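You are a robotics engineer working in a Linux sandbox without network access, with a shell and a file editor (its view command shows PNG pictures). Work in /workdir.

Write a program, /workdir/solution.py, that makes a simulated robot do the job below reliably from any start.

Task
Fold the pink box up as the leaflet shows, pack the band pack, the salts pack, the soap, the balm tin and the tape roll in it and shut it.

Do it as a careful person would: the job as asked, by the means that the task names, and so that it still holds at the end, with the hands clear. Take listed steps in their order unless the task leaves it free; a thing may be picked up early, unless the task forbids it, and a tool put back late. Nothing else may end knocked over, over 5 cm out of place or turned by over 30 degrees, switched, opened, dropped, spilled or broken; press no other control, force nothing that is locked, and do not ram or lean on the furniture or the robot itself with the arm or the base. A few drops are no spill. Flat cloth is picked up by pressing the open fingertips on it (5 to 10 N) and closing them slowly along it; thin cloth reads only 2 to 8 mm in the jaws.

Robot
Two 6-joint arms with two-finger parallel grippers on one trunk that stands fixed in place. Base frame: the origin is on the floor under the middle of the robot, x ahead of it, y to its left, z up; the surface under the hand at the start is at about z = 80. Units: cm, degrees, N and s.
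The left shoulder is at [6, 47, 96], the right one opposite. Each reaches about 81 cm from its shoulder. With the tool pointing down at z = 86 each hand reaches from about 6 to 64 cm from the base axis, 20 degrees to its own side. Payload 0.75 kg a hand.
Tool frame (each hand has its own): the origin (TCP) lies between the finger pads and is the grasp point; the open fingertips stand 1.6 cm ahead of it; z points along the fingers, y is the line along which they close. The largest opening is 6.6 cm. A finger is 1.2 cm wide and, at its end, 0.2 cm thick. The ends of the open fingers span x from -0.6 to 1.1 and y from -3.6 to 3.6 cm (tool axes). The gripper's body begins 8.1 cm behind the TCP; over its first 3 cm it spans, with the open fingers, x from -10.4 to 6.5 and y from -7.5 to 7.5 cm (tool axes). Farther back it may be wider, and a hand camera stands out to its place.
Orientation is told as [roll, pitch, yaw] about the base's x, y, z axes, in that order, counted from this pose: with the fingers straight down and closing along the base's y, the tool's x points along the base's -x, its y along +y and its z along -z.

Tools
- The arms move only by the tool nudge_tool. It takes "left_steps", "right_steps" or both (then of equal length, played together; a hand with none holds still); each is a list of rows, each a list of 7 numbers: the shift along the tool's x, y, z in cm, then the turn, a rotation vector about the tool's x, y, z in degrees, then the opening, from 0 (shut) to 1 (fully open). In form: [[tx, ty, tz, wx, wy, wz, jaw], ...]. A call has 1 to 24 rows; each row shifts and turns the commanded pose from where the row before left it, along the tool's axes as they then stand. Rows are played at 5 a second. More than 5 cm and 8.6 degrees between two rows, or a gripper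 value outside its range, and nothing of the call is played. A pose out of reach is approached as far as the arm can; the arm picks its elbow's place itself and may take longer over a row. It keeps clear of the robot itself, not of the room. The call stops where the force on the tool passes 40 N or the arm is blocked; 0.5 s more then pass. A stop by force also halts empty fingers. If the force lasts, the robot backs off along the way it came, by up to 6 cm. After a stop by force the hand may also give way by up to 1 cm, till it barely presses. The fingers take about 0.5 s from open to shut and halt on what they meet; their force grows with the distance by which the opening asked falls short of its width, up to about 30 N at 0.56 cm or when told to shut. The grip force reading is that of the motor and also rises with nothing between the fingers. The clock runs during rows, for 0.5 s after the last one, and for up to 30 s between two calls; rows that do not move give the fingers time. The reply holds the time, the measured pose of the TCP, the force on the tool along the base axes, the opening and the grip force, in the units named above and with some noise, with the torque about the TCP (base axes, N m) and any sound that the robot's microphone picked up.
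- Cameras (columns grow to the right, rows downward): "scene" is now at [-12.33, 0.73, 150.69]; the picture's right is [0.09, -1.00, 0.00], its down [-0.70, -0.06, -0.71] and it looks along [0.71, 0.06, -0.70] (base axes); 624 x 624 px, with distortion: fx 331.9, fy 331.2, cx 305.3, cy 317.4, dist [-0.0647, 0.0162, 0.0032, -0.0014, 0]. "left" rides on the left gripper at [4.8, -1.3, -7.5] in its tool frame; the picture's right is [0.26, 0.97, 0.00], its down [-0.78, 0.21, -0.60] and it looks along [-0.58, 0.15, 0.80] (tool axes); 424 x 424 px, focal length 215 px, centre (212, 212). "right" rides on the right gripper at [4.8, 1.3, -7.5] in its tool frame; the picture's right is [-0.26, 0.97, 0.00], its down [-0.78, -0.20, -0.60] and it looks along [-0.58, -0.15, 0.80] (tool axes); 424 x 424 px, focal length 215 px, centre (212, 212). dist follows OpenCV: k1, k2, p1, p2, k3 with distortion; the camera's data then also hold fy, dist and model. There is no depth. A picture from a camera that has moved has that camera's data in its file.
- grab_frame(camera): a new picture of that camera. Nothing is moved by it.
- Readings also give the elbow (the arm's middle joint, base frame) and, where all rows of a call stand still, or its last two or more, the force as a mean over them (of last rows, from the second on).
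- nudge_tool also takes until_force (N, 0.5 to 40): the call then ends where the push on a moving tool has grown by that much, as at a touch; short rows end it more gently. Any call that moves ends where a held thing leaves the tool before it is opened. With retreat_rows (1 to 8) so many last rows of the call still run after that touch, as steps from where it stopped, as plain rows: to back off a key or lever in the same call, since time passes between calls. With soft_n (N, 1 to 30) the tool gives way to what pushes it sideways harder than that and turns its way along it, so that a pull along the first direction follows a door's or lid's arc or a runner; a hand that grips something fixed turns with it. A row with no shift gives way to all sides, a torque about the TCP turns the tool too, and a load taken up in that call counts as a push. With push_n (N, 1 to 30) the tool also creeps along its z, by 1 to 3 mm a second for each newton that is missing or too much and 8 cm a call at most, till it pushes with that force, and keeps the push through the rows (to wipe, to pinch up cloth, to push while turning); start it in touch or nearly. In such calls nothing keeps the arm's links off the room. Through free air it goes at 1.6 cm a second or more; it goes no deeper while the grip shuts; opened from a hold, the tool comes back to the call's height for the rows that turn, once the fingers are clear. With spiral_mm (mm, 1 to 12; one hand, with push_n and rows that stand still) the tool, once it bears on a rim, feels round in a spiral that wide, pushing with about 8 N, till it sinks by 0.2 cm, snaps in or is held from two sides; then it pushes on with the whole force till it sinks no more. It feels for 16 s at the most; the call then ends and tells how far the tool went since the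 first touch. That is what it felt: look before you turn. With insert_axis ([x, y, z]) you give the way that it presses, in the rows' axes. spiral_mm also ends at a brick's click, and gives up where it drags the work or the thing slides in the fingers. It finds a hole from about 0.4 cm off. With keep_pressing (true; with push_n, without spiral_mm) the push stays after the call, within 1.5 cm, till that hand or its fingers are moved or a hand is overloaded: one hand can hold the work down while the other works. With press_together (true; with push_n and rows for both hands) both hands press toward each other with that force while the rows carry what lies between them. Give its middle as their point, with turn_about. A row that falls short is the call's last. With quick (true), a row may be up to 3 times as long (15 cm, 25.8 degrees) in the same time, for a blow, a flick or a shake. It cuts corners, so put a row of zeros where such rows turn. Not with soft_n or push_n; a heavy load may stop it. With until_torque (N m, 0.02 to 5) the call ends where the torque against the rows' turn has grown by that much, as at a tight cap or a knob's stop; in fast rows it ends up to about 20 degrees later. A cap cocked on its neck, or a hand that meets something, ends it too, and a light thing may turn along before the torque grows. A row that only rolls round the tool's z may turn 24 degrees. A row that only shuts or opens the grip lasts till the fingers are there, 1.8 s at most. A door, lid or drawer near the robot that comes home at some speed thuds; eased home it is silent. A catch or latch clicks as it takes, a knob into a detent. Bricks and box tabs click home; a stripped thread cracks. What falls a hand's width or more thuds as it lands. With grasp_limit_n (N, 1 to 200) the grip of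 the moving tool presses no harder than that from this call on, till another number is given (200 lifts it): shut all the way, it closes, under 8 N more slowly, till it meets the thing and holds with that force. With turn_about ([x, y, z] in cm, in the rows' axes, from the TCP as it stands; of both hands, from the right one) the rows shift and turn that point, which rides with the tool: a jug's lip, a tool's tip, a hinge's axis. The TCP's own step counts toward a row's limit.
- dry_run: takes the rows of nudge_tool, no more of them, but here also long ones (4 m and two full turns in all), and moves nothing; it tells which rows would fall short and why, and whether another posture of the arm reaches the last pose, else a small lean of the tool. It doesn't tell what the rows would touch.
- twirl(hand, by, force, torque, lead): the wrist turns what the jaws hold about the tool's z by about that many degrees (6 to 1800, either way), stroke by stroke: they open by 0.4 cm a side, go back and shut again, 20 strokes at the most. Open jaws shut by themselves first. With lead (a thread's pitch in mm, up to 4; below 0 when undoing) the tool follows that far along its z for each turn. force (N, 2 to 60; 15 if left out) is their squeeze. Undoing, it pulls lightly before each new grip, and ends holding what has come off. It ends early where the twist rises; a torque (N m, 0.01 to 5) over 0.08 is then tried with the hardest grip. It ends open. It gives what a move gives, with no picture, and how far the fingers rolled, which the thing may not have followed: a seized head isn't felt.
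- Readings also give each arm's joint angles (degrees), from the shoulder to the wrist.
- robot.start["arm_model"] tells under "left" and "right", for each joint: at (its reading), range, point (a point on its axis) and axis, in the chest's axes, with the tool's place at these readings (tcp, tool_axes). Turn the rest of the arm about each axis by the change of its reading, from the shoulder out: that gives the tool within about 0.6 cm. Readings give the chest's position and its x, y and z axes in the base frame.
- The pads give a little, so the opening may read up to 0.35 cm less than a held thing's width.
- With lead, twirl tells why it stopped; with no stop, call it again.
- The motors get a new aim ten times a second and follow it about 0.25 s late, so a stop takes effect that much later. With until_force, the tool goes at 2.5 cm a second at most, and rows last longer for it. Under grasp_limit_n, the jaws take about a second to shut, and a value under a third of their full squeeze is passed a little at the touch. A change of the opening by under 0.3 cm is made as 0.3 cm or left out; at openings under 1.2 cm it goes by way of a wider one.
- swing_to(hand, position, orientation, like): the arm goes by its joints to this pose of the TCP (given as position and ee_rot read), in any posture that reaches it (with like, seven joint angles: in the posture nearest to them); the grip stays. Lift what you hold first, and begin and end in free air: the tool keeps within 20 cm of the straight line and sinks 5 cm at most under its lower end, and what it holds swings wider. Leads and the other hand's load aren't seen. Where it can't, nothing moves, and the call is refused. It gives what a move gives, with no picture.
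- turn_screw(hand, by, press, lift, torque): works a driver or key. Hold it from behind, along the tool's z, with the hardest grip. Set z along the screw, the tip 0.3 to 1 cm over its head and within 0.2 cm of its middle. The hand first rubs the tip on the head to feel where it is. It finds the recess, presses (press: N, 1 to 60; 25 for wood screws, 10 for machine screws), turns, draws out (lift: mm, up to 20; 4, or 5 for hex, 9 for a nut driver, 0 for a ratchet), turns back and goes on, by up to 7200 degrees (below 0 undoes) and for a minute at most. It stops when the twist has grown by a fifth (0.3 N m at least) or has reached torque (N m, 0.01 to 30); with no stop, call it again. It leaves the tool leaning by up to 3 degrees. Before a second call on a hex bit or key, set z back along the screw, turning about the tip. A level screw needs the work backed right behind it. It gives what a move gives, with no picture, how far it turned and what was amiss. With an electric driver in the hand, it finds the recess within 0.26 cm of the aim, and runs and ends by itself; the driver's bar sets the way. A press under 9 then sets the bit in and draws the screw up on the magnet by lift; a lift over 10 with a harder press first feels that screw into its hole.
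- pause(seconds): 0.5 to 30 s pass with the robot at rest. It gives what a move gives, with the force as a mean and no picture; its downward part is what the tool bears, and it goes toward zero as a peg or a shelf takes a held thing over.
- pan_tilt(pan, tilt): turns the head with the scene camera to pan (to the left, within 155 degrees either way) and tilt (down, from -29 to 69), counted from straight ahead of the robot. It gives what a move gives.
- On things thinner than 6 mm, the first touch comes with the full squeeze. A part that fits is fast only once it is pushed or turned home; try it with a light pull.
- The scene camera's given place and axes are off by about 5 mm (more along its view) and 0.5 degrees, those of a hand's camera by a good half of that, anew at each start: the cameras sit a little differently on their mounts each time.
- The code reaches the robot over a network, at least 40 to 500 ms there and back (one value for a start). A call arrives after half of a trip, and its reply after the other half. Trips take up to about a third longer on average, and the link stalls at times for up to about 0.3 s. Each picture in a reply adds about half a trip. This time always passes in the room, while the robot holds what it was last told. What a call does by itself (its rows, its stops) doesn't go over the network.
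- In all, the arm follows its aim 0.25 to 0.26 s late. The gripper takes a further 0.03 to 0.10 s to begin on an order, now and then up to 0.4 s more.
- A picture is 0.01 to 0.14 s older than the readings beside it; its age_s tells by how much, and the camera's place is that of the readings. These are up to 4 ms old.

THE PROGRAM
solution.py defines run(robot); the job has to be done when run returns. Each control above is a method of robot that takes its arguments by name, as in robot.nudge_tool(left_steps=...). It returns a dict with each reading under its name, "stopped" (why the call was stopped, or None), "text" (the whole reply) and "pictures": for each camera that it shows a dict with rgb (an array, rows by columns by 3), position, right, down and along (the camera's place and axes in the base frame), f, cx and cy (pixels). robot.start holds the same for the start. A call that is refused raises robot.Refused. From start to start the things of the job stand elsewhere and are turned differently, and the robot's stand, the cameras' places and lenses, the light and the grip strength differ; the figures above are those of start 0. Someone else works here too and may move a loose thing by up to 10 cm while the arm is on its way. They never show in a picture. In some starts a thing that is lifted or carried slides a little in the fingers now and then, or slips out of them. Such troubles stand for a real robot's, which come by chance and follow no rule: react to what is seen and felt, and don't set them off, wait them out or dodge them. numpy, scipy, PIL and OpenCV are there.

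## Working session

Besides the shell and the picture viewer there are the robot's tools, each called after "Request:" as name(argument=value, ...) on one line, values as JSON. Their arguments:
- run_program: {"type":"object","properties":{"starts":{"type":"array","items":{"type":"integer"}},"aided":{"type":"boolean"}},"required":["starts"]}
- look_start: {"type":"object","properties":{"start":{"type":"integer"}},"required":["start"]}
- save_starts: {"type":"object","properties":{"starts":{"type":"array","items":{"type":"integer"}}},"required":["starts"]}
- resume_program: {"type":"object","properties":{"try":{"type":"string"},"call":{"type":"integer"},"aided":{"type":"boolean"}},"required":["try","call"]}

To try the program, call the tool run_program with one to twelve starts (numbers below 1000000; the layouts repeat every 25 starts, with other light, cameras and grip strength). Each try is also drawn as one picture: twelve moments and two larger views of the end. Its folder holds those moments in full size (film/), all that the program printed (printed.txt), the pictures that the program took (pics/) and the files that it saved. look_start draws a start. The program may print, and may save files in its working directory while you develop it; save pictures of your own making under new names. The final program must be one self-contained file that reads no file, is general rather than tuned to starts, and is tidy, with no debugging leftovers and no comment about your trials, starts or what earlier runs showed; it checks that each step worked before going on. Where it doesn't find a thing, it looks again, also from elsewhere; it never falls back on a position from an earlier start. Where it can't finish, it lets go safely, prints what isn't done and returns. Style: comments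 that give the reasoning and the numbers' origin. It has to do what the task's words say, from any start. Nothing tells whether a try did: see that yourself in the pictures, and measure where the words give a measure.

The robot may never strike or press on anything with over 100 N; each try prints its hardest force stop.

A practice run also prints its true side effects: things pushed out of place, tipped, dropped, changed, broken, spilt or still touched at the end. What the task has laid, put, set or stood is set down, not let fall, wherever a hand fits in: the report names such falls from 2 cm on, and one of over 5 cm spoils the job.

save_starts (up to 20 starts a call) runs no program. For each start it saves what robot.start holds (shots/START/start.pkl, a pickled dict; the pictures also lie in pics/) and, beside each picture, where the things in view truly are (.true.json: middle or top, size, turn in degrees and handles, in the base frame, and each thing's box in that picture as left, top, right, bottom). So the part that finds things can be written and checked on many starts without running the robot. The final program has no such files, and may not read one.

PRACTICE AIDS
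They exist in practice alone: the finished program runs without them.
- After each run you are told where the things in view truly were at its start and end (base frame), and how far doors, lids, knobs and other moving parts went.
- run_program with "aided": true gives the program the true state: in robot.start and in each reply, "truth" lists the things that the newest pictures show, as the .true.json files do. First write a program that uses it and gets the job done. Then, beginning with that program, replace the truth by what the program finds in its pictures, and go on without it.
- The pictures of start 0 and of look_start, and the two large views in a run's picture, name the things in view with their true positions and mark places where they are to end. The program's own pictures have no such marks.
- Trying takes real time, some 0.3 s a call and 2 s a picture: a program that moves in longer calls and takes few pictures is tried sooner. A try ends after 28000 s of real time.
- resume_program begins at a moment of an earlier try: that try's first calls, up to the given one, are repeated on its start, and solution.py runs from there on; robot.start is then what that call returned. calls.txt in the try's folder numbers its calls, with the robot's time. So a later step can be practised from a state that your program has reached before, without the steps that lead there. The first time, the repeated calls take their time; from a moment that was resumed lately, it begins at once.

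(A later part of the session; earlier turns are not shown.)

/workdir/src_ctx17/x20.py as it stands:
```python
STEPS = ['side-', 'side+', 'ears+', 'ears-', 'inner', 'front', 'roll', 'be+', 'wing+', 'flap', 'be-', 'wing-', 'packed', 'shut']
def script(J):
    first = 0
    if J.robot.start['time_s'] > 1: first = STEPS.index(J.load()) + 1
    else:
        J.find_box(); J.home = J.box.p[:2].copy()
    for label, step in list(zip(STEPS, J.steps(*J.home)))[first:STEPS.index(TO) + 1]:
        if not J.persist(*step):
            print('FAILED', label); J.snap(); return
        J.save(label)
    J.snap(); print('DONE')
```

```bash
cd /workdir; cat x28.py; cat x20.py; cat mk.sh; cat src/dev_job.py; cat src/58_main.py; wc -l src/*.py
```

```text
cd /workdir; cat src/[0-5]*.py src/dbg.py src/dev_job.py src/$1.py > solution.py; echo "TO = '${2:-shut}'" >> solution.py; python3 -m py_compile solution.py
class Counted:
    def __init__(s, robot, n=0): s._r = robot; s.n = n; s.start = robot.start; s.Refused = robot.Refused; s.last = robot.start
    def __getattr__(s, k):
        f = getattr(s._r, k)
        def g(**kw):
            r = f(**kw); s.n += 1; s.last = r
            if r.get('stopped'): print('   STOP', s.n, r['stopped'][:110])
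            for l in r['text'].split('\n'):
                if re.search('click|thud|sound|heard|crack|microphone', l) and not l.startswith('truth'): print('   SOUND', s.n, l[:150])
            if 'out of reach' in r['text']: print('   REACH', s.n)
            return r
        return g
def packpic(p): return dict(p, rgb=cv2.imencode('.png', p['rgb'])[1])
import sys
KEEP = ('adrift', 'sights', 'stand', 'clicks', 'command', 'q_command', 'learnt', 'twist', 'offset', 'mount', 'q', 'finger_scores')
class Dev(Job):
    def __init__(s, robot):
        super().__init__(Counted(robot)); s.ims = []; s.log = []; s.moves = []; s.verbose = False
        for a in (s.left, s.right):
            def mv(*p, _a=a, _m=a.move, **k):
                q0, was = _a.q, _a.adrift
                r = _m(*p, **k)
                s.moves.append(dict(arm=_a.name, n=s.robot.n, by=sys._getframe(1).f_code.co_name, qc=_a.q_command, q=_a.q, q0=q0, want=_a.solve(_a.goal, _a.q)[0], learnt=_a.learnt.copy(), band=_a.band(_a.q), press=_a.goal.press, k=k, ok=r, adrift=was or _a.adrift, err=_a.pose().tip - _a.goal.tip, F=_a.reply[_a.name + '_force']))
                if s.verbose: s.trace('mv%d P%.0f lead%s' % (s.robot.n, _a.goal.press, np.degrees(_a.q_command - _a.q).round(1)), _a)
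                return r
            a.move = mv
            def fc(_a=a, _f=a.find_command):
                _f(); print('   sync', _a.name[0])
            a.find_command = fc
    def save(s, label):
        st = dict(n=s.robot.n, extra={k: getattr(s, k) for k in ('home', 'head', 'locked', 'handover') if hasattr(s, k)}, goods=[(g.p, g.yaw) for g in getattr(s, 'goods', [])], box=(s.box.p, s.box.R, s.box.angle), arms=[(dict({k: getattr(a, k) for k in KEEP}, body_at=a.body.at), vars(a.goal), a.reply['text'] and {k: v for k, v in a.reply.items() if k != 'pictures'}) for a in (s.left, s.right)])
        pickle.dump(st, open('state_%s.pkl' % label, 'wb')); print('== saved', label, 'call', s.robot.n, 't', s.left.reply['time_s'])
    def load(s):
        import glob
        def far(f):
            try:
                r = max((a[2] for a in pickle.load(open(f, 'rb'))['arms']), key=lambda r: r['time_s'])
                return abs(r['time_s'] - s.robot.start['time_s']) / 20 + sum(np.abs(np.subtract(r[k], s.robot.start[k])).sum() for k in ('left_position', 'right_position'))
            except Exception: return 1e9
        f = min(glob.glob('/workdir/runs/*/state_*.pkl'), key=far); st = pickle.load(open(f, 'rb')); print('loaded', f, far(f))
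        vars(s).update(st.get('extra', {})); s.robot.n = st['n']; s.box = Box(0, 0, 0); s.box.p, s.box.R, s.box.angle = st['box']
        for a, (d, g, reply) in zip((s.left, s.right), st['arms']):
            a.take(reply); vars(a).update(d); a.goal = Pose(**g); a.body.at = d.get('body_at', a.body.at)
        label = f.split('state_')[1][:-4]
        if label == 'packed':
            s.goods = make_goods()
            for g in s.goods: g.p = s.box.at(*g.slot, CARD)
        return label
    def view(s, arm=None):
        v = super().view(arm); r = s.robot.last
        v.raw = r['pictures'][arm.name if arm else 'scene']; v.tr = true_angles(r); v.tb = true_box(r)
        v.cal = (arm.pose().R @ arm.read_R.T, v.pivot - arm.read_p, arm.mount) if arm else s.head
        if arm and s.handover is not None: s.ims.append(draw(v, None, 1.0, str(s.robot.n)))
        return v
    def looked(s, arm, scene, close, box, hinges, good):
        tr, tb = dict(scene.tr, **close.tr), scene.tb or close.tb
        s.log.append(dict(n=s.robot.n, pic=packpic(close.raw), scene=packpic(scene.raw), known=tr, reply={k: x for k, x in arm.reply.items() if k != 'pictures'}, arm=arm.name, cal=close.cal, head=scene.cal, spreads=(scene.spread, close.spread), p=s.box.p, R=s.box.R, before=dict(s.box.angle), tb=tb, hinges=hinges))
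        print('look' if good else 'BADLOOK', s.robot.n, arm.name[0], 's%d/%d h%d/%d' % (scene.found, scene.shown, close.found, close.shown), 'box', box.p[:2].round(1), '%.1f' % box.yaw, '(%s)' % (tb and (box.p[:2] - tb[0][:2]).round(1)),
              ' '.join('%s=%.0f' % (h, box.angle[h]) for h in list(hinges)[::-1 if len(hinges) > 1 and 'back ear' not in list(hinges)[-1] or len(hinges) == 2 else 1]), '| ERR' * bool(tr), brief({h: box.angle[h] - a for h, a in tr.items()}, 6))
        s.ims.append(draw(close, box, 1.0, str(s.robot.n)))
    drops = None
    def carry(s, arm, good, pose):
        if s.drops is None:
            s.rng = np.random.default_rng(int(s.box.p[0] * 1e4)); s.drops = list(s.rng.choice([g.name for g in s.goods], globals().get('DROPS', 0), replace=False))
        if good.name in s.drops and (arm is s.left or s.rng.random() < .3):
            s.drops.remove(good.name); good.p, good.set_down = None, False
            up, to = (p.but(Z * (TABLE + 7.5 - p.tip[2])) for p in (arm.goal, pose))
            f = s.rng.uniform(0.1, 0.9)
            if arm is s.left and s.rng.random() < .55: f = np.clip((s.box.at(0, FRONT_Y)[1] - 2 + s.rng.uniform(-2.5, 2.5) - up.tip[1]) / (to.tip[1] - up.tip[1]), 0, .9)
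            mid = up.toward(to, f); step = unit(to.tip - up.tip) * 2.0
            arm.move(up, mid, mid.but(step, gap=OPEN), mid.but(2 * step, gap=OPEN), speed=18)
            raise Trouble('TEST DROP %s at %s' % (good.name, ((mid.tip - s.box.p) @ s.box.R).round(1)))
        return super().carry(arm, good, pose)
    def snap(s, cam='scene'):
        r = s.robot.grab_frame(camera=cam); pic = r['pictures'][cam]; im = pic['rgb'][..., ::-1].copy()
        if cam == 'scene':
            u = np.clip(View(pic).project(s.box.at(0, 4, 3)).astype(int), 106, 624 - 106)
            im = cv2.resize(im[u[1] - 106:u[1] + 106, u[0] - 106:u[0] + 106], None, fx=2, fy=2, interpolation=cv2.INTER_CUBIC)
        s.ims.append(im); print('snap', true_box(r), brief(true_angles(r)))
    def trace(s, text, arm=None):
        arm = arm or s.left; r = arm.reply; p, g = arm.pose(), arm.goal
        print('  ', text, 'err', (s.box.R.T @ (p.tip - g.tip)).round(1), 'w%.1f/%.1f' % (arm.width, g.gap), 'gf', r[arm.name + '_finger_force'], 'F', np.round(r[arm.name + '_force']).astype(int), (true_box(r) or [[0]])[0][:2], brief({k: v for k, v in true_angles(r).items() if abs(v - s.box.angle[k]) > 2}, 0))
        if text.startswith(('over', 'tucked', 'wall up', '240')) and (r['stopped'] or np.linalg.norm(p.tip - g.tip) > 1.3): s.snap(); s.snap('left'); s.snap('right'); cv2.imwrite('jam_%d.png' % s.robot.n, np.hstack(s.ims[-3:]))
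        if text == '240' and arm.width > g.gap + 0.25: s.snap(); s.snap('left'); s.snap('right'); cv2.imwrite('jam_%d.png' % s.robot.n, np.hstack(s.ims[-3:]))
    def end(s, n=4):
        ims = s.ims[-12:]
        while len(ims) % n: ims.append(ims[0] * 0)
        if ims: cv2.imwrite('sheet.png', np.vstack([np.hstack(ims[i:i + n]) for i in range(0, len(ims), n)]))
        pickle.dump(s.log, open('log.pkl', 'wb')); pickle.dump(s.moves, open('moves.pkl', 'wb'))
        print(' ' * 2500)
def run(robot):
    J = Dev(robot)
    try: script(J)
    except Exception:
        import traceback; print(traceback.format_exc()[-900:])
    finally: J.end()

    # ------------------------------------------------------------ the whole job

    def let_go(self):
        """Set down what the hands carry, open them and draw them clear."""
        for arm in (self.right, self.left):
            try:
                if any(good.handled and good.p is None and self.holds(arm, good) for good in self.goods):
                    arm.move(arm.goal.but(Z * (TABLE + 1.2 - arm.goal.tip[2])), speed=5, until_force=20)
                if arm.goal.tip[2] < TABLE + 22:
                    slack = arm.goal.but(0.5 * Z, gap=min(OPEN, arm.width + 1.5), press=0.0, squeeze=0.0)
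                    arm.move(slack, speed=3, rest=2)
                    arm.move(slack.but(-7 * slack.R[:, 2]), speed=6)
                arm.grip(OPEN)
                if arm is self.right:
                    arm.travel(PARKED, TABLE + 14)
            except (Trouble, self.robot.Refused) as trouble:
                print("Letting go: %s." % trouble)

    def bring(self, x, y):
        """Set the box square at a place, unless it is there. That also rights its near side."""
        for attempt in range(2):
            off = max(abs(self.box.p[0] - x) / 1.2, abs(self.box.p[1] - y) / 1.5, abs(self.box.yaw) / 4)
            if off > 1 or attempt == 0 and self.box.angle["side-"] < 84 and not self.locked:
                self.place(x, y, 0)

    def first_side(self, x, y):
        """The near side goes first, as it makes a handle to move the blank by."""
        tilts = range(-3, 58, 10)
        section = self.across("side-", *self.grasp_for("side-", tilts))
        # The strokes shove the blank some 3 cm away from the robot.
        if self.left.ease([section.pinning(4.5, t, 6, 0) for t in tilts]) < 0 or self.box.p[0] < x - 3:
            self.drag(x, y, self.box.yaw)
        self.fold("side-", 86, 150, 10)

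    def fold_ears(self, end):
        """Ears on a side that leans in would be pushed aside by the front wall, so the side is checked first."""
        if self.box.angle["front ear" + end] < 25 and self.box.angle["side" + end] < 81:
            self.fold("side" + end, 84, 150, 10)
        for ear in ("front ear", "back ear"):
            self.fold_ear(ear + end, 62)

    def steps(self, x, y):
        """The job in the leaflet's order: what is to be done, where the box has to be, and how.

        Far panels are in reach only with the box at x = 39.5. Near ones have to lie on the
        bench, which is sure to reach as near as the blank did. The box is kept to the left
        while its front wall lies flat by the tray, and then comes within the right arm's reach.
        """
        far, near, left, right = 39.5, np.clip(x, 39.5, 44.5), max(22, y + 1.5), max(22, y - 9.5)
        return [
            ("fold up the near side", None, lambda: self.first_side(near, left)),
            ("fold up the far side", (far, left), lambda: self.fold("side+", 86, 150, 10)),
            ("fold in the far ears", (far, left), lambda: self.fold_ears("+")),
            ("fold in the near ears", (near, left), lambda: self.fold_ears("-")),
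            ("crease the front wall's top", (far, left), lambda: self.fold("inner", 68, 160)),
            ("fold up the front wall", (far, left), lambda: (self.fold("front", 38, 88), self.straighten("side+"))),
            ("roll the front wall over", (far, right), self.roll_front),
            ("square the far back ear", (far, right), lambda: self.fold_ear("back ear+", 86)),
            ("fold up the far wing", (far, right), lambda: self.fold("wing+", 93, 172, 8)),
            ("fold up the flap", (far, right), lambda: self.fold("flap", 66, 125, 3)),
            ("square the near back ear", (46.5, right), lambda: self.fold_ear("back ear-", 86)),
            ("fold up the near wing", (46.5, right), lambda: self.fold("wing-", 93, 172, 8)),
            ("pack the goods", (far + 0.5, right), lambda: self.pack_all(far + 0.5, right)),
            ("shut the lid", None, self.shut)]

    def persist(self, what, place, action):
        """Do a step, and begin it anew if it goes wrong."""
        for _ in range(7):
            try:
                if place:
                    self.bring(*place)
                action()
                return True
            except (Trouble, self.robot.Refused) as trouble:
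                print("Trying to %s: %s." % (what, trouble))
                self.let_go()
        return False
    69 src/00_head.py
   340 src/10_arm.py
   111 src/20_model.py
   351 src/30_vision.py
   153 src/35_goods.py
   145 src/40_moves.py
    32 src/45_look.py
   496 src/50_job.py
   289 src/55_pack.py
   139 src/57_lid.py
    78 src/58_main.py
    16 src/60_run.py
    22 src/dbg.py
    96 src/dev_job.py
    20 src/e1.py
    19 src/e2.py
    23 src/e3.py
    58 src/exp_base.py
    46 src/kin.py
    33 src/lib0.py
    24 src/x1.py
    36 src/x10.py
    10 src/x11.py
    28 src/x12.py
    28 src/x13.py
    28 src/x13_lid_ok.py
    33 src/x14.py
    37 src/x15.py
     4 src/x16.py
    37 src/x17.py
    45 src/x2.py
    11 src/x20.py
    15 src/x21.py
    33 src/x22.py
    14 src/x23.py
     3 src/x24.py
     9 src/x25.py
    22 src/x26.py
    36 src/x27.py
    23 src/x28.py
    34 src/x3.py
    12 src/x4.py
     6 src/x5.py
    25 src/x6.py
    19 src/x7.py
    36 src/x8.py
    11 src/x9.py
  3155 totalcat: x28.py: No such file or directory
cat: x20.py: No such file or directory
```

```bash
cd /workdir; cat src/x28.py src/x27.py src/x20.py src/dbg.py src/60_run.py; cat src/00_head.py src/10_arm.py
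```

```text
def show(J, tag):
    r = J.robot.last; a = true_angles(r)
    print(tag, true_box(r), ' '.join('%s=%.1f' % (k, a[k]) for k in ('back', 'lid', 'flap', 'back ear-', 'back ear+') if k in a), 'w', J.left.width, 'err', (J.left.pose().tip - J.left.goal.tip).round(1))
def cold(J):
    r = J.robot.grab_frame(camera='scene'); tb = true_box(r)
    J.box = Box(*tb[0][:2], tb[1]); J.box.angle.update(LOCKED); J.box.angle.update({'back ear-': 86, 'back ear+': 90, 'wing-': 98, 'wing+': 98, 'flap': 66}); J.box.angle.update(true_angles(r))
    J.locked = True; print(brief(true_angles(r)))
    for x, y, z in ((-8, 0, 18), (0, 12, 22), (-6, 4, 20)):
        J.left.travel(Pose(J.box.at(x, y, z), J.box.R @ DOWN, OPEN), TABLE + 22); J.look(J.left)
    J.right.travel(J.right.in_reach(Pose(J.box.at(-7, -16, 11), J.box.R @ turn(Z, 70) @ turn(Y, -15) @ DOWN, OPEN), 2), TABLE + 11); J.look(J.right)
    for g in J.goods: g.p = J.box.at(*g.slot, CARD)
def spoil(J):
    J.look_at_lid({"flap": (10, 110)}); J.hold_box(); J.look_at_lid({}); J.snap()
    arm, at, flap = J.left, LidPoses(J.box), J.box.angle["flap"]
    arm.travel(at.holding(0, 0, flap, 4.0, 6.5), CLEAR); arm.move(at.holding(0, 0, flap, 4.0), speed=6); arm.settle(0.3, 2)
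    arm.move(at.holding(0, 0, flap), rest=8, grasp_limit_n=12)
    arm.move(*[at.holding(b, l, flap + 10) for b, l in ((0, 10), (2, 25), (5, 40), (10, 60))], speed=5); arm.wait(8); show(J, 'spoilt')
    arm.move(at.holding(0, 32, flap)); arm.grip(4.0); arm.move(arm.goal.but(-5 * arm.goal.R[:, 2])); J.box.angle.update(lid=26); J.let_go()
def script(J):
    cold(J)
    if SPOIL: spoil(J)
    print(J.persist('shut', None, J.shut)); J.snap()
SPOIL = 0
def show(J, tag):
    r = J.robot.last; a = true_angles(r)
    print(tag, true_box(r), ' '.join('%s=%.1f' % (k, a[k]) for k in ('back', 'lid', 'flap', 'back ear-', 'back ear+') if k in a), 'w', J.left.width, 'err', (J.left.pose().tip - J.left.goal.tip).round(1))
def cold(J):
    r = J.robot.grab_frame(camera='scene'); tb = true_box(r)
    J.box = Box(*tb[0][:2], tb[1]); J.box.angle.update(LOCKED); J.box.angle.update({'back ear-': 86, 'back ear+': 90, 'wing-': 98, 'wing+': 98, 'flap': 66}); J.box.angle.update(true_angles(r))
    J.locked = True; print(brief(true_angles(r)))
    for x, y, z in ((-8, 0, 18), (0, 12, 22), (-6, 4, 20)):
        J.left.travel(Pose(J.box.at(x, y, z), J.box.R @ DOWN, OPEN), TABLE + 22); J.look(J.left)
    J.right.travel(J.right.in_reach(Pose(J.box.at(-7, -16, 11), J.box.R @ turn(Z, 70) @ turn(Y, -15) @ DOWN, OPEN), 2), TABLE + 11); J.look(J.right)
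    for g in J.goods: g.p = J.box.at(*g.slot, CARD)
def clamp(J, z, press=0.0):
    for lean in (40, 44, 48, 52, 56, 60):
        pose = Pose(J.box.at(LID_GRASP, FRONT_Y + 1.0, WALL + CARD + 0.6), J.box.R @ turn(Z, 90) @ turn(Y, -lean) @ DOWN, OPEN)
        if J.right.ease([pose]) > 2: break
    return pose.but(z * Z, press=press)
def back_of(J):
    tb = true_box(J.robot.last); d = {d['name']: d for d in J.robot.last['truth']}
    try: v = np.array(d['pink box lid']['centre']) - tb[0] - 8.3 * vec(0, cos(tb[2]), sin(tb[2]))
    except KeyError: return 0
    return math.degrees(math.atan2(v[2], v[1])) - tb[2] - 0.61 * d['pink box lid']['now']
def script(J):
    cold(J); right = J.right
    J.look_at_lid({"flap": (10, 110)})
    right.travel(J.chock(-5, 6.2), TABLE + 9); J.look(right); right.move(clamp(J, 2.5), clamp(J, 1.0)); right.settle(0.2, 2)
    right.move(*ramp(right.goal, clamp(J, 0, 10), 4)); J.trace('clamped', right); J.snap('right')
    J.look_at_lid({}); J.snap()
    arm, at, flap = J.left, LidPoses(J.box), J.box.angle["flap"]
    arm.travel(at.holding(0, 0, flap, 4.0, 6.5), CLEAR); arm.move(at.holding(0, 0, flap, 4.0), speed=6); arm.settle(0.3, 2); show(J, 'around')
    arm.move(at.holding(0, 0, flap), rest=8, grasp_limit_n=12); show(J, 'held')
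    O = J.box.at(0, FRONT_Y)
    for t, b, l in [(1, 4, 3), (4, 12, 8)] + [(6, b, 10) for b in (20, 25, 30, 35, 40, 45, 50)] + [(4, 60, 10), (2, 70, 10)]:
        p, T = at.holding(b, l, flap), turn(J.box.R @ X, t)
        arm.move(p.but(tip=O + T @ (p.tip - O), R=T @ p.R), speed=5); show(J, 'b%d back=%.0f' % (b, back_of(J)))
        if b in (30, 50): J.snap()
    J.snap(); J.trace('clamped', right); J.snap('right')
STEPS = ['side-', 'side+', 'ears+', 'ears-', 'inner', 'front', 'roll', 'be+', 'wing+', 'flap', 'be-', 'wing-', 'packed', 'shut']
def script(J):
    first = 0
    if J.robot.start['time_s'] > 1: first = STEPS.index(J.load()) + 1
    else:
        J.find_box(); J.home = J.box.p[:2].copy()
    for label, step in list(zip(STEPS, J.steps(*J.home)))[first:STEPS.index(TO) + 1]:
        if not J.persist(*step):
            print('FAILED', label); J.snap(); return
        J.save(label)
    J.snap(); print('DONE')
import pickle, time
np.set_printoptions(precision=2, suppress=True, linewidth=220)
def draw(view, box, k=1.5, text=''):
    im = cv2.resize(view.rgb[..., ::-1].copy(), None, fx=k, fy=k, interpolation=cv2.INTER_CUBIC)
    if box is not None:
        e = Edges(view, box)
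        if len(e.uv):
            v, known = e.response(np.array([-1., 0, 1]))
            for uv, c, val, kn in zip(e.uv, e.crease, v.max(1), known[:, 1]):
                col = (128, 128, 128) if not kn else (0, 0, 255) if val < .3 else (255, 100, 0) if c else (0, 200, 0)
                cv2.circle(im, tuple(int(round(x * 8)) for x in (uv + .5) * k - .5), 12, col, -1, cv2.LINE_AA, 3)
    for i, t in enumerate(text.split('\n')):
        cv2.putText(im, t, (3, 14 + 15 * i), 0, .45, (0, 0, 0), 3); cv2.putText(im, t, (3, 14 + 15 * i), 0, .45, (0, 255, 255), 1)
    return im
TRUE = {'left side': 'side-', 'right side': 'side+', 'left front ear': 'front ear-', 'right front ear': 'front ear+', 'left back ear': 'back ear-', 'right back ear': 'back ear+',
        'front wall': 'front', 'wall top': 'top', 'inner wall': 'inner', 'back wall': 'back', 'lid': 'lid', 'lid flap': 'flap', 'left lid wing': 'wing-', 'right lid wing': 'wing+'}
def true_angles(reply):
    return {TRUE[d['name'][9:]]: d['now'] for d in reply.get('truth', []) if d['name'][9:] in TRUE and d['name'].startswith('pink box')}
def true_box(reply):
    for d in reply.get('truth', []):
        if d['name'] == 'pink box': return d['centre'], d['yaw'], d['tilt']
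def brief(a, least=1.5): return ' '.join('%s=%.0f' % (k.replace(' ear', 'E'), v) for k, v in a.items() if abs(v) >= least)


def run(robot):
    job = Job(robot)
    undone = ["fold, pack and shut the box"]
    try:
        job.find_box()
        steps = job.steps(*job.box.p[:2])
        undone = [what for what, _, _ in steps]
        for step in steps:
            if not job.persist(*step):
                break
            undone.pop(0)
    except (Trouble, robot.Refused) as trouble:
        print("Giving up: %s." % trouble)
    print("Not done: %s." % "; ".join(undone) if undone else "The box is folded, packed and shut.")
"""Fold the pink mailer box as its leaflet shows, pack five goods in it and shut it.

The blank is modelled as stiff panels on creases. The model is fitted to the pictures of the
head and of a hand, which tells where the box is, how far each crease is folded and where the
hand truly is. The left hand folds, with one fingertip holding the card down; the right one
holds up the front wall, backs the box and fetches goods that the left one cannot reach.
Every step is checked in a new picture, and is repeated if it has not worked.

Units are cm, degrees and N, and places are in the base frame, unless a comment says otherwise.
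"""
import math
import re

import cv2
import numpy as np
from scipy.spatial.transform import Rotation

TABLE = 80.0            # height of the bench top, cm
OPEN = 6.6              # largest opening of the jaws, cm
TIP = np.array([0.3, 0.0, 1.6])         # midway between the fingertips, in tool axes
DOWN = np.diag([-1.0, 1.0, -1.0])       # tool axes at orientation [0, 0, 0]
X, Y, Z = np.eye(3)


class Trouble(Exception):
    """A step did not work and cannot be put right."""


# ---------------------------------------------------------------- geometry

def rot(v):
    """Rotation matrix of a rotation vector in radians."""
    a = math.sqrt(v[0] * v[0] + v[1] * v[1] + v[2] * v[2])
    if a < 1e-12:
        return np.eye(3)
    x, y, z = v[0] / a, v[1] / a, v[2] / a
    c, s = math.cos(a), math.sin(a)
    k = 1 - c
    return np.array([[c + x * x * k, x * y * k - z * s, x * z * k + y * s],
                     [x * y * k + z * s, c + y * y * k, y * z * k - x * s],
                     [x * z * k - y * s, y * z * k + x * s, c + z * z * k]])


def turn(axis, degrees):
    return rot(unit(axis) * math.radians(degrees))


def rotvec(R):
    return Rotation.from_matrix(R).as_rotvec()


def unit(v):
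    v = np.asarray(v, float)
    return v / np.linalg.norm(v)


def orthonormal(R):
    u, _, vt = np.linalg.svd(R)
    return u @ vt


def wrap(degrees, period=360.0):
    return (degrees + period / 2) % period - period / 2


def vec(*values):
    return np.array(values, float)


# ---------------------------------------------------------------- the arms

HAND = 21.7                     # cm from the wrist to the fingertips
MOVING = [0, 1, 3, 4, 5, 6]     # the third of the seven listed joints is rigid
STIFFNESS = 100 * vec(140, 280, 240, 30, 50, 20)     # N cm a radian, from pressing on the bench


class Chain:
    """Kinematics of one arm, from robot.start["arm_model"]."""

    def __init__(self, model, chest):
        self.at = np.radians(np.array(model["at"])[MOVING])
        self.range = np.radians(np.array(model["range"])[MOVING])
        self.point = np.array(model["point"])[MOVING] + chest
        self.axis = np.array([unit(model["axis"][j]) for j in MOVING])
        self.tcp = np.array(model["tcp"]) + chest
        self.R = orthonormal(np.array(model["tool_axes"]).T)
        self.shoulder, elbow, wrist = self.point[[1, 2, 4]]
        self.length = np.linalg.norm(elbow - self.shoulder) + np.linalg.norm(wrist - elbow)
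        self.wrist = (wrist - self.tcp) @ self.R        # in tool axes

    def forward(self, q):
        """TCP, tool axes, joint axes and joint places at the joint angles q."""
        R, t = np.eye(3), np.zeros(3)
        axes, points = [], []
        for a, p, d in zip(self.axis, self.point, q - self.at):
            axes.append(R @ a)
            points.append(R @ p + t)
            step = rot(a * d)
            R, t = R @ step, R @ (p - step @ p) + t
        return R @ self.tcp + t, R @ self.R, np.array(axes), np.array(points)

    def inverse(self, p, R, q):
        """Joint angles near q for a pose, and by how much they miss it (cm)."""
        q = q.copy()
        for _ in range(40):
            p1, R1, axes, points = self.forward(q)
            # A turn counts with the 20 cm from the wrist to the TCP.
            miss = np.r_[p - p1, 20 * rotvec(R @ R1.T)]
            if np.abs(miss).max() < 2e-3:
                break
            J = np.vstack([np.cross(axes, p1 - points).T, 20 * axes.T])
            d = np.linalg.solve(J.T @ J + 0.3 * np.eye(6), J.T @ miss)
            q = np.clip(q + d * min(1, 0.4 / (np.abs(d).max() + 1e-12)), *self.range.T)
        return q, float(np.linalg.norm(miss))


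class Pose:
    """The place of the point midway between the fingertips, the tool's axes, the opening (cm).

    press (N) is the push down on the bench; squeeze (cm) is how far the opening that is
    asked for falls short of the true one.
    """

    def __init__(self, tip, R, gap, press=0.0, squeeze=0.0):
        self.tip, self.R, self.gap = np.array(tip, float), R, gap
        self.press, self.squeeze = press, squeeze

    def but(self, shift=0.0, **changes):
        other = Pose(**dict(vars(self), **changes))
        other.tip += shift
        return other

    def turned(self, pivot, axis, degrees):
        T = turn(axis, degrees)
        return self.but(tip=pivot + T @ (self.tip - pivot), R=T @ self.R)

    def toward(self, other, f):
        blend = {k: (1 - f) * v + f * getattr(other, k) for k, v in vars(self).items()}
        return Pose(**dict(blend, R=rot(f * rotvec(other.R @ self.R.T)) @ self.R))


class Arm:
    """One arm, driven in true coordinates.

    Two things stand between a command and the fingertips. Each joint trails its
    command by a dead band, which is learnt from the readings and added ahead of time.
    And each joint's reading is off by a steady angle, which the hand camera measures.
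    """

    def __init__(self, robot, name):
        self.robot, self.name, self.other = robot, name, None
        start = robot.start
        # The arm as the robot reckons it, and as it truly is.
        self.chain, self.body = (Chain(start["arm_model"][name], np.array(start["chest position"])) for _ in "12")
        self.clicks = 0
        self.take(start)
        self.command = self.chain.forward(self.q)[:2]
        self.q_command = self.q.copy()
        self.learnt = np.zeros((2, 6))
        self.adrift = True              # the robot's own command is not known exactly
        self.sights, self.stand = [], np.zeros(3)
        self.twist, self.offset = np.eye(3), np.zeros(3)    # the last sight, beyond what the joints explain
        self.mount = np.zeros(3)        # the camera's true place less its given one, tool axes
        self.finger_scores = {-1: 0.0, 1: 0.0}
        self.goal = self.pose()

    def take(self, reply):
        self.reply = reply
        self.clicks += " ".join(re.findall(r"heard: (.*)", reply["text"])).count("click")
        self.read_p = np.array(reply[self.name + "_position"], float)
        self.read_R = Rotation.from_euler(
            "xyz", reply[self.name + "_ee_rot"], degrees=True).as_matrix() @ DOWN
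        self.width = reply[self.name + "_grip_width"]
        rough = np.radians(np.array(reply[self.name + "_joint angles"])[MOVING])
        self.q = self.chain.inverse(self.read_p, self.read_R, rough)[0]

    def pose(self, q=None):
        """Where the hand truly is, or would be at the readings q."""
        p, R = self.body.forward(self.q if q is None else q)[:2]
        return Pose(p + self.offset + self.twist @ R @ TIP, self.twist @ R, self.width)

    def sight(self, p, R):
        """Take in where the TCP has been seen, and fit the joints' errors to all sights so far.

        A sight is good to about 0.3 cm and 0.4 degrees. Sights err alike, so that many
        count as ten. The last three unknowns are a shift of the whole arm.
        """
        p1, R1, axes, points = self.body.forward(self.q)
        J = np.block([[np.cross(axes, p1 - points).T, np.eye(3)], [axes.T, np.zeros((3, 3))]])
        miss = np.r_[p - p1, rotvec(R @ R1.T)] + J[:, :6] @ (self.chain.at - self.body.at)
        self.sights.append(np.c_[J, miss] / np.repeat([0.3, math.radians(0.4)], 3)[:, None])
        rows = np.vstack(self.sights) * min(1, 10 / len(self.sights)) ** 0.5
        usual = np.r_[np.radians([0.8, 0.3, 0.4, 2.5, 1.3, 3.0]), 0.5, 0.5, 0.5]
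        errors = np.linalg.solve(rows[:, :9].T @ rows[:, :9] + np.diag(usual ** -2), rows[:, :9].T @ rows[:, 9])
        self.body.at, self.stand = self.chain.at - errors[:6], errors[6:]
        p1, R1 = self.body.forward(self.q)[:2]
        self.twist, self.offset = R @ R1.T, p - p1

    def solve(self, pose, q):
        return self.body.inverse(pose.tip - pose.R @ TIP - self.offset, self.twist.T @ pose.R, q)

    def load(self, pose, q):
        """Lead of the command over each joint that makes the pose's push."""
        tcp, R, axes, points = self.chain.forward(q)
        return -pose.press * np.cross(axes, tcp + R @ TIP - points)[:, 2] / STIFFNESS

    def band(self, q):
        """Lead of the command over each joint as it moves down (row 0) or up (row 1).

        Measured in slow steps. The shoulder's friction grows with the arm's reach.
        """
        wrist = self.chain.forward(q)[3][4]
        reach = np.linalg.norm((wrist - self.chain.shoulder)[:2])
        lift = max(0.5, 1.15 + 0.06 * (reach - 38))
        return self.learnt + np.radians([[-0.2, -lift, -0.55, -0.25, -0.3, -0.3],
                                         [0.25, 1.15, 0.45, 0.35, 0.35, 0.3]])

    def plan(self, poses, speed):
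        """Rows that lead through the poses; a row takes 0.2 s and speed is in cm/s."""
        path, last = [], self.goal
        for pose in poses:
            # A turn moves the wrist, 20 cm behind the tips, about 0.35 cm a degree.
            angle = math.degrees(np.linalg.norm(rotvec(pose.R @ last.R.T)))
            way = np.linalg.norm(pose.tip - last.tip)
            n = max(1, math.ceil(max(way, 0.2 * angle) / (0.2 * speed) - 0.01),
                    math.ceil(angle / 6.5), math.ceil(way / 3))
            path += [last.toward(pose, (i + 1) / n) for i in range(n)]
            last = pose
        rows, states = [], []
        # An arm that presses is bent out of the pose, and must not try to get back to it.
        q = self.solve(self.goal, self.q)[0] if self.goal.press else self.q
        p0, R0 = self.command
        lead = self.q_command - q - self.load(self.goal, q)
        rising, turned = self.goal.press > 0 > lead[1], q[1]
        for pose in path:
            q1, miss = self.solve(self.in_reach(pose, 0.15), q)
            if miss > 0.5:
                raise Trouble("a pose is out of the %s arm's reach" % self.name)
            band = self.band(q1)
            moves = np.abs(q1 - q) > math.radians(0.05)
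            lead = np.where(moves, np.where(q1 > q, band[1], band[0]), np.clip(lead, *band))
            if not -math.radians(0.25) < q1[1] - turned < math.radians(0.05):
                rising, turned = q1[1] < turned, q1[1]
            if pose.press > 0:
                # A shoulder at rest would swallow the push, and a rising one, given its
                # whole lead, would lift the fingertip off: both err toward pressing harder.
                lead[1] = band[0, 1] * max(0.25, 1 - pose.press / 13) if rising else band[1, 1]
            q_command = q1 + lead + self.load(pose, q1)
            q = np.where(moves, q1, q)
            p1, R1 = self.chain.forward(q_command)[:2]
            spin = rotvec(R0.T @ R1)
            n = max(math.ceil(np.linalg.norm(p1 - p0) / 4.9),
                    math.ceil(math.degrees(np.linalg.norm(spin)) / 8.5), 1)
            for i in range(n):
                Ri = R0 @ rot(spin * i / n)
                rows.append([float(v) for v in (*(Ri.T @ (p1 - p0) / n), *np.degrees(spin / n),
                                                min(1.0, max(0.0, (pose.gap - pose.squeeze) / OPEN)))])
                states.append((q_command, pose))
            p0, R0 = p1, R1
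        return rows, states

    def posture(self, pose):
        """Joint angles for a pose, with the elbow up and the wrist bent down."""
        q = np.radians([30.0, 25, 95, 0, 55, 30])
        wrist = pose.tip - HAND * pose.R[:, 2]
        pointing = rotvec(Rotation.align_vectors(pose.R[:, 2], -Z)[0].as_matrix())
        for f in (0.0, 0.35, 0.7, 1.0):
            R = rot(f * pointing) @ DOWN
            q = self.solve(Pose(wrist + HAND * R[:, 2], R, 0), q)[0]
        _, R, axes, _ = self.body.forward(q)
        q[5] = math.radians(wrap(math.degrees(q[5] + rotvec(self.twist.T @ pose.R @ R.T) @ axes[5])))
        return self.solve(pose, q)

    def ease(self, poses, elbow=22):
        """Degrees left to the nearest awkward posture along a path; below 0 it is no good.

        Awkward are a joint's stop, an elbow near straight (it then reads 11) and a wrist
        near straight, where the forearm and the hand would have to spin against each other.
        """
        q, miss = self.posture(poses[0])
        least = math.inf
        for pose in poses:
            q, miss = self.solve(pose, q)
            if miss > 0.1:
                return -90 - miss
            a, (low, high) = np.degrees(q), np.degrees(self.chain.range.T)
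            least = min(least, (a - low).min() - 6, (high - a).min() - 6, a[2] - elbow, abs(a[4]) - 14)
        return least

    def in_reach(self, pose, margin):
        """The pose, drawn toward the shoulder by up to 4 cm if the arm is too short for it."""
        wrist = (pose.tip - pose.R @ TIP - self.offset + self.twist.T @ pose.R @ self.chain.wrist
                 - self.chain.shoulder)
        out = np.linalg.norm(wrist[:2])
        short = out - math.sqrt((self.chain.length - margin) ** 2 - wrist[2] ** 2)
        return pose.but(-np.clip(short, 0, 4) / out * wrist * vec(1, 1, 0))

    def travel(self, pose, over, speed=22.0, carrying=False):
        """Go to a pose through free air, with the fingertips at the height over or higher."""
        start = self.goal.but(press=0.0, squeeze=0.0)
        up, down = (self.in_reach(p.but(Z * (over - p.tip[2])), 0.6) if over > p.tip[2] + 0.2 else p
                    for p in (start, pose))
        path = [] if up is start else [up]
        # Friction acts alike both ways: a lead that does not must be an error of the command.
        self.adrift |= np.abs(self.learnt.mean(0)).max() > math.radians(0.65)
        self.learnt = 0.8 * self.learnt         # part of what was learnt holds in one posture only
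        if self.adrift and self.move(up, speed=speed, carrying=carrying):
            self.find_command()
            path = []
        q0, (q1, miss) = self.solve(up, self.q)[0], self.posture(down)
        if miss > 0.1:
            raise Trouble("a pose is out of the %s arm's reach" % self.name)
        # The joints are blended, so that the hand rolls the way its stops allow.
        n = 1 + int(np.abs(q1 - q0).max() / math.radians(20))
        for f in np.arange(1, n) / n:
            path.append(self.in_reach(up.toward(down, f).but(R=self.pose(q0 + f * (q1 - q0)).R), 0.6))
        path += [down] if down is pose else [down, pose]
        if not self.move(*path, speed=speed, carrying=carrying):
            raise Trouble("the %s arm was stopped on its way" % self.name)

    def find_command(self):
        """After a stop, the robot's command lies somewhere within the dead bands.

        Each joint is turned to and fro, which lifts the hand by about 2 cm. What it
        trails by both ways, beyond its band, is the error of the command as reckoned here.
        """
        goal, errors = self.goal, []
        there = vec(1.2, -3.5, 2.2, 1.6, 1.8, 1.6)
        lifted = self.pose(self.solve(goal, self.q)[0] + np.radians(there))
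        self.adrift, self.learnt = False, self.learnt - self.learnt.mean(0)
        for pose, way in ((goal.but(tip=lifted.tip, R=lifted.R), there), (goal, -there)):
            if not self.move(pose, speed=8):
                return
            band = self.band(self.q)
            errors.append(self.q_command - self.q - np.where(way > 0, band[1], band[0]))
        self.q_command = self.q_command - np.mean(errors, axis=0)
        self.command = self.chain.forward(self.q_command)[:2]

    def move(self, *poses, speed=12.0, rest=0, carrying=False, **options):
        """Go through the poses; rest adds so many rows that stand still.

        Returns whether it got through. The robot also stops when a grip goes slack,
        which matters only while it is carrying something.
        """
        rows, states = self.plan(poses, speed)
        rows += [[0.0] * 6 + rows[-1][6:]] * rest
        states += states[-1:] * rest
        for i in range(0, len(rows), 24):
            self.take(self.robot.nudge_tool(**{self.name + "_steps": rows[i:i + 24]}, **options))
            self.q_command, self.goal = states[min(i + 24, len(rows)) - 1]
            self.command = self.chain.forward(self.q_command)[:2]
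            stopped = self.reply["stopped"]
            if stopped or "out of reach" in self.reply["text"]:
                self.fell_short()
                slack = re.search(r"row (\d+).*left the tool", stopped or "")
                if carrying or not slack:
                    return False
                left_over = [pose for _, pose in states[i + int(slack.group(1)) - 1:]]
                return self.move(*left_over, speed=speed, **options)
        return True

    def fell_short(self):
        self.halt(self.reply)
        if self.reply["stopped"]:
            # A stop halts both arms, so the other one has to take up its push again.
            holding = self.other.goal
            self.other.halt(self.reply)
            if holding.press:
                self.other.move(*ramp(self.other.goal, holding, 2))

    def halt(self, reply):
        """The robot has dropped its command and holds where it is."""
        self.take(reply)
        self.q_command, self.adrift = self.q.copy(), True
        self.command = self.chain.forward(self.q)[:2]
        self.goal = self.pose().but(gap=self.goal.gap)

    def settle(self, within=0.08, tries=4, free=True):
        """Close in on the goal, and learn the dead bands on the way.

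        A hand that may not be free would take a touch for friction, so it learns nothing for good.
        """
        known = self.learnt.copy()
        for _ in range(tries):
            now = self.pose()
            angle = np.linalg.norm(rotvec(self.goal.R @ now.R.T))
            if np.linalg.norm(now.tip - self.goal.tip) + 3 * angle < within + 0.02:
                break
            before = self.q
            wanted = self.solve(self.goal, before)[0] - before
            self.move(self.goal)
            band, lead = self.band(self.q), self.q_command - self.q
            for j in np.flatnonzero(np.abs(wanted) > math.radians(0.05)):
                side = int(wanted[j] > 0)
                self.learnt[side, j] += 0.7 * np.clip(lead[j] - band[side, j], -0.01, 0.01)
        if not free:
            self.learnt = known
        # Friction does not explain a hand that stays this far off.
        self.adrift |= np.linalg.norm(self.pose().tip - self.goal.tip) > 1.0

    def wait(self, seconds):
        self.take(self.robot.pause(seconds=seconds))
        if self.reply["stopped"]:
            self.fell_short()

    def grip(self, gap, **options):
        return self.move(self.goal.but(gap=gap), **options)
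```

```bash
cd /workdir; cat src/20_model.py; sed -n 1,108p src/40_moves.py; cat src/45_look.py
```

```text
# ---------------------------------------------------------------- the blank

# The blank in its own frame, in cm, measured on pictures of it: the origin is under the
# middle of the floor, y points to the lid and x along the front wall. Panels that come
# in pairs end in "-" or "+" after the sign of their x.
CARD = 0.3
HALF_X, FRONT_Y, BACK_Y = 11.15, -8.17, 8.15        # the creases round the floor
WALL = 4.9
EAR_Y, TOP_Y, INNER_Y, INNER_END = 7.83, -13.07, -13.73, -18.5
LID_Y, LID_X, FLAP_Y, FLAP_END, WING_END = 13.06, 10.78, 28.35, 32.4, 14.9


class Panel:
    """A stiff panel. Its outline starts with the two ends of its crease."""

    def __init__(self, parent, outline, joined=(), marks=()):
        self.parent, self.outline = parent, np.array(outline, float)
        a, b = self.outline[:2]
        along = unit(b - a)
        out = vec(-along[1], along[0])
        if out @ (self.outline.mean(0) - a) < 0:
            out = -out
        self.pivot = vec(*(a + b) / 2, CARD / 2)
        self.out = vec(*out, 0)
        self.axis = np.cross(self.out, Z)       # a positive angle lifts the panel
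        self.length = ((self.outline - a) @ out).max()
        self.hull = cv2.convexHull(self.outline.astype(np.float32))[:, 0].astype(float)
        # Cut edges, each as two ends and the direction away from the card.
        self.cuts = []
        for i, a in enumerate(self.outline):
            b = self.outline[(i + 1) % len(self.outline)]
            n = unit(vec(b[1] - a[1], a[0] - b[0]))
            if n @ (a - self.outline.mean(0)) < 0:
                n = -n
            if i > 0 and i not in joined:
                self.cuts.append((a, b, n))
        self.cuts += [tuple(np.array(v, float) for v in mark) for mark in marks]


def make_panels():
    def across(x0, y0, x1, y1):
        return [(-x0, y0), (x0, y0), (x1, y1), (-x1, y1)]

    slots = [mark for s in (-1, 1) for mark in (
        ((4.25 * s, -7.37), (7.85 * s, -7.37), (0, -1)),
        ((4.25 * s, -7.82), (7.85 * s, -7.82), (0, 1)))]
    panels = {
        "floor": Panel(None, across(HALF_X, FRONT_Y, HALF_X, BACK_Y), range(4), slots),
        "front": Panel("floor", across(11.28, FRONT_Y, 11.28, TOP_Y), [2]),
        "top": Panel("front", across(10.8, TOP_Y, 10.78, INNER_Y), [2]),
        "inner": Panel("top", across(10.78, INNER_Y, 10.55, INNER_END), [2], [
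            ((x0, y), (x1, y), (0, -1)) for x0, x1, y in (
                (-10.5, -7.9, INNER_END), (-7.5, -4.6, -18.8), (-4.2, 4.2, INNER_END),
                (4.6, 7.5, -18.8), (7.9, 10.5, INNER_END))]),
        "back": Panel("floor", across(11.25, BACK_Y, 11.25, LID_Y), [2]),
        "lid": Panel("back", across(LID_X, LID_Y, LID_X, FLAP_Y), range(4)),
        "flap": Panel("lid", across(10.35, FLAP_Y, 9.2, FLAP_END))}
    for s, tag in ((-1, "-"), (1, "+")):
        def mirrored(*points):
            return [(s * x, y) for x, y in points]
        panels["side" + tag] = Panel("floor", mirrored(
            (HALF_X, -EAR_Y), (HALF_X, EAR_Y), (16.07, EAR_Y), (16.07, -EAR_Y)), [1, 3])
        panels["front ear" + tag] = Panel("side" + tag, mirrored(
            (11.42, -EAR_Y), (15.95, -EAR_Y), (15.9, -11.9), (14.9, -13.85), (11.42, -13.85)))
        panels["back ear" + tag] = Panel("side" + tag, mirrored(
            (11.5, EAR_Y), (15.95, EAR_Y), (15.9, 11.5), (14.95, 13.4), (11.5, 13.4)))
        panels["wing" + tag] = Panel("lid", mirrored(
            (LID_X, 13.55), (LID_X, 27.6), (WING_END, 26.1), (WING_END, 18.3), (13.9, 16.0),
            (12.6, 14.45)))
    return panels


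PANELS = make_panels()
HINGES = [name for name in PANELS if name != "floor"]


class Box:
    """Where the blank lies and how far each crease is folded (degrees)."""

    def __init__(self, x, y, yaw):
        self.p, self.R = vec(x, y, TABLE), turn(Z, yaw)
        self.angle, self.quality = dict.fromkeys(HINGES, 0.0), 0.0

    def copy(self, **angles):
        other = Box(0, 0, 0)
        other.p, other.R, other.angle = self.p.copy(), self.R.copy(), dict(self.angle, **angles)
        return other

    def moved(self, x, y, yaw):
        other = Box(x, y, yaw)
        other.angle = dict(self.angle)
        return other

    @property
    def yaw(self):
        return math.degrees(math.atan2(self.R[1, 0], self.R[0, 0]))

    def at(self, x, y, z=0.0):
        return self.p + self.R @ vec(x, y, z)

    def frames(self):
        """For each panel the turn and shift that take its flat points to the base frame."""
        frames = {"floor": (self.R, self.p)}
        for name in HINGES:
            panel = PANELS[name]
            R, t = frames[panel.parent]
            fold = turn(panel.axis, self.angle[name])
            frames[name] = (R @ fold, R @ (panel.pivot - fold @ panel.pivot) + t)
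        return frames


# ---------------------------------------------------------------- ways to fold a crease

LID_GRASP = -3.0     # both hands work the lid at this x, which the right one can still reach


def sin(degrees):
    return math.sin(math.radians(degrees))


def cos(degrees):
    return math.cos(math.radians(degrees))


def heading(degrees):
    return vec(cos(degrees), sin(degrees))


def bearing(v):
    return math.degrees(math.atan2(v[1], v[0]))


def ramp(a, b, rows):
    """From one pose to another in so many rows."""
    return [a.toward(b, (i + 1) / rows) for i in range(rows)]


class Section:
    """Hand poses in an upright plane: u runs from the origin along out, v up from the bench.

    The fingers close in that plane. side (+1 or -1) says on which side of it the hand's
    camera is, and lean tips the hand out of it, about the line between the fingertips.
    """

    def __init__(self, origin, out, side=1, lean=0.0):
        self.origin, self.out = vec(*origin[:2], TABLE), unit(out * vec(1, 1, 0))
        self.axis = np.cross(self.out, Z)
        x = side * self.axis
        self.R = turn(self.out, lean) @ np.array([x, np.cross(-Z, x), -Z]).T

    def pose(self, u, v, tilt, gap, press=0.0, squeeze=0.0):
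        """The inner fingertip is at (u, v); a positive tilt lifts the outer one."""
        T = turn(self.axis, tilt)
        tip = self.origin + u * self.out + v * Z + gap / 2 * (T @ self.out)
        return Pose(tip, T @ self.R, gap, press, squeeze)

    def pinning(self, inset, tilt, gap, press, squeeze=0.0):
        """The inner fingertip bears on the card at inset from the crease."""
        return self.pose(-inset, tip_height(tilt), tilt, gap, press, squeeze)


def tip_height(tilt):
    """Of a fingertip's inner corner on the card: tips are 0.2 cm thick, and touch 0.1 cm early."""
    return CARD + 0.1 + 0.2 * sin(max(tilt, 0))


def stroke_path(length, inset, start, end, tilt, steepest, sliding=False):
    """Fold angle, tilt and opening of the hand, step by step, from start to end.

    The inner fingertip holds the card down and the outer finger has the panel's edge.
    While the panel is within 45 degrees of the closing line, the pad's friction (about
    0.85) locks the edge on the finger, and only tilting the hand carries it up. After
    that the edge slides, and closing the jaws does the rest. Past the steepest tilt
    the gripper's body would near the bench, so a flat panel takes several strokes.
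    """
    def edge(angle):
        return vec(inset, CARD / 2 - tip_height(tilt)) + length * heading(angle)

    depth = edge(start) @ heading(tilt + 90)        # of the edge, up the finger
    steps = []
    for angle in np.append(np.arange(start, end - 3, 7.0), end):
        e = edge(angle)
        if not sliding:
            tilt = bearing(e) - math.degrees(math.asin(depth / np.linalg.norm(e)))
            sliding = angle - tilt > 45
            if tilt > steepest:
                break
        if sliding:
            # The edge stays a centimetre up the finger: a push low on the panel would shove the box.
            tilt = max(tilt, min(bearing(e) - 14, angle - 46, 45.0))
        if angle - tilt <= 90:
            gap = e @ heading(tilt) + CARD / 2 * sin(angle - tilt)
        elif e @ heading(tilt) > 0.1:
            # The fingertip has taken over from the finger's face and pushes on the panel.
            gap = (e @ heading(angle - 90) + CARD / 2) / sin(angle - tilt)
        else:
            break                                   # the edge has met the inner finger
        steps.append((angle, tilt, gap, sliding))
    return steps


def spring_back(angle):
    """Where a crease comes to rest after being bent so far; it keeps more if held."""
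    return max(0.0, 0.55 * (angle - 13))


def front_profile(wall, inner, reach):
    """Points of the front wall's outer face in its section: (u, v) of the wall's top, of
    the inner wall's top, and of the inner wall at reach from its top.

    wall and inner are the directions of the two walls; the strip between them halves the turn.
    """
    top = vec(0, CARD / 2) + WALL * heading(wall)
    strip = (wall + inner) / 2
    knee = top + (TOP_Y - INNER_Y) * heading(strip)
    return [point + CARD / 2 * heading(normal - 90) for point, normal in (
        (top, wall), (knee, strip), (knee + reach * heading(inner), inner))]


def survey(scene, close, box, hinges):
    """Bring the model up to date from a scene picture and a hand's.

    hinges gives the creases that may have gone far, each with its least and greatest angle.
    """
    def scan_all(views, step):
        for i, (hinge, (low, high)) in enumerate(hinges.items()):
            angles = [np.clip(new.angle[hinge], low, high), *np.arange(low, high + 1, step)]
            if hinge == "back" and "lid" in hinges:
                # Little shows of the back wall: it is told by where it brings the lid.
                pairs = [new.copy(back=b, lid=l) for b in angles[::2] for l in np.arange(*hinges["lid"], 3.0)]
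                only = moved_by(["back"]) & ~moved_by(["flap"])
                new.angle = max(pairs, key=lambda pair: likeness(views, pair, only)).angle
                continue
            new.angle[hinge] = scan(views, new, hinge, angles, list(hinges)[i + 1:])

    still = ~moved_by(hinges)
    spread, scene.spread = scene.spread, scene.spread / 100
    new = fit([scene], box, slide=2, spin=4, reach=(10, 6, 3, 2, 2), only=still)
    if new.quality < 0.7:
        other = fit([scene], find_blank(scene, box, box.yaw + np.arange(-45, 46, 3)), slide=2, spin=4,
                    reach=(5, 3, 2, 2), only=still)
        new = max(new, other, key=lambda b: b.quality)
    scene.spread, views = spread, [scene, close]
    new = fit(views, new, reach=(20, 12, 7, 4), only=still)
    for _ in range(2):
        scan_all(views, 2.5)
        loose = {h: 5.0 if h in hinges else 1.5 for h in HINGES if h in hinges or abs(new.angle[h]) > 5}
        new = fit(views, new, loose, reach=(9, 5, 3, 2.5))
    return new
```

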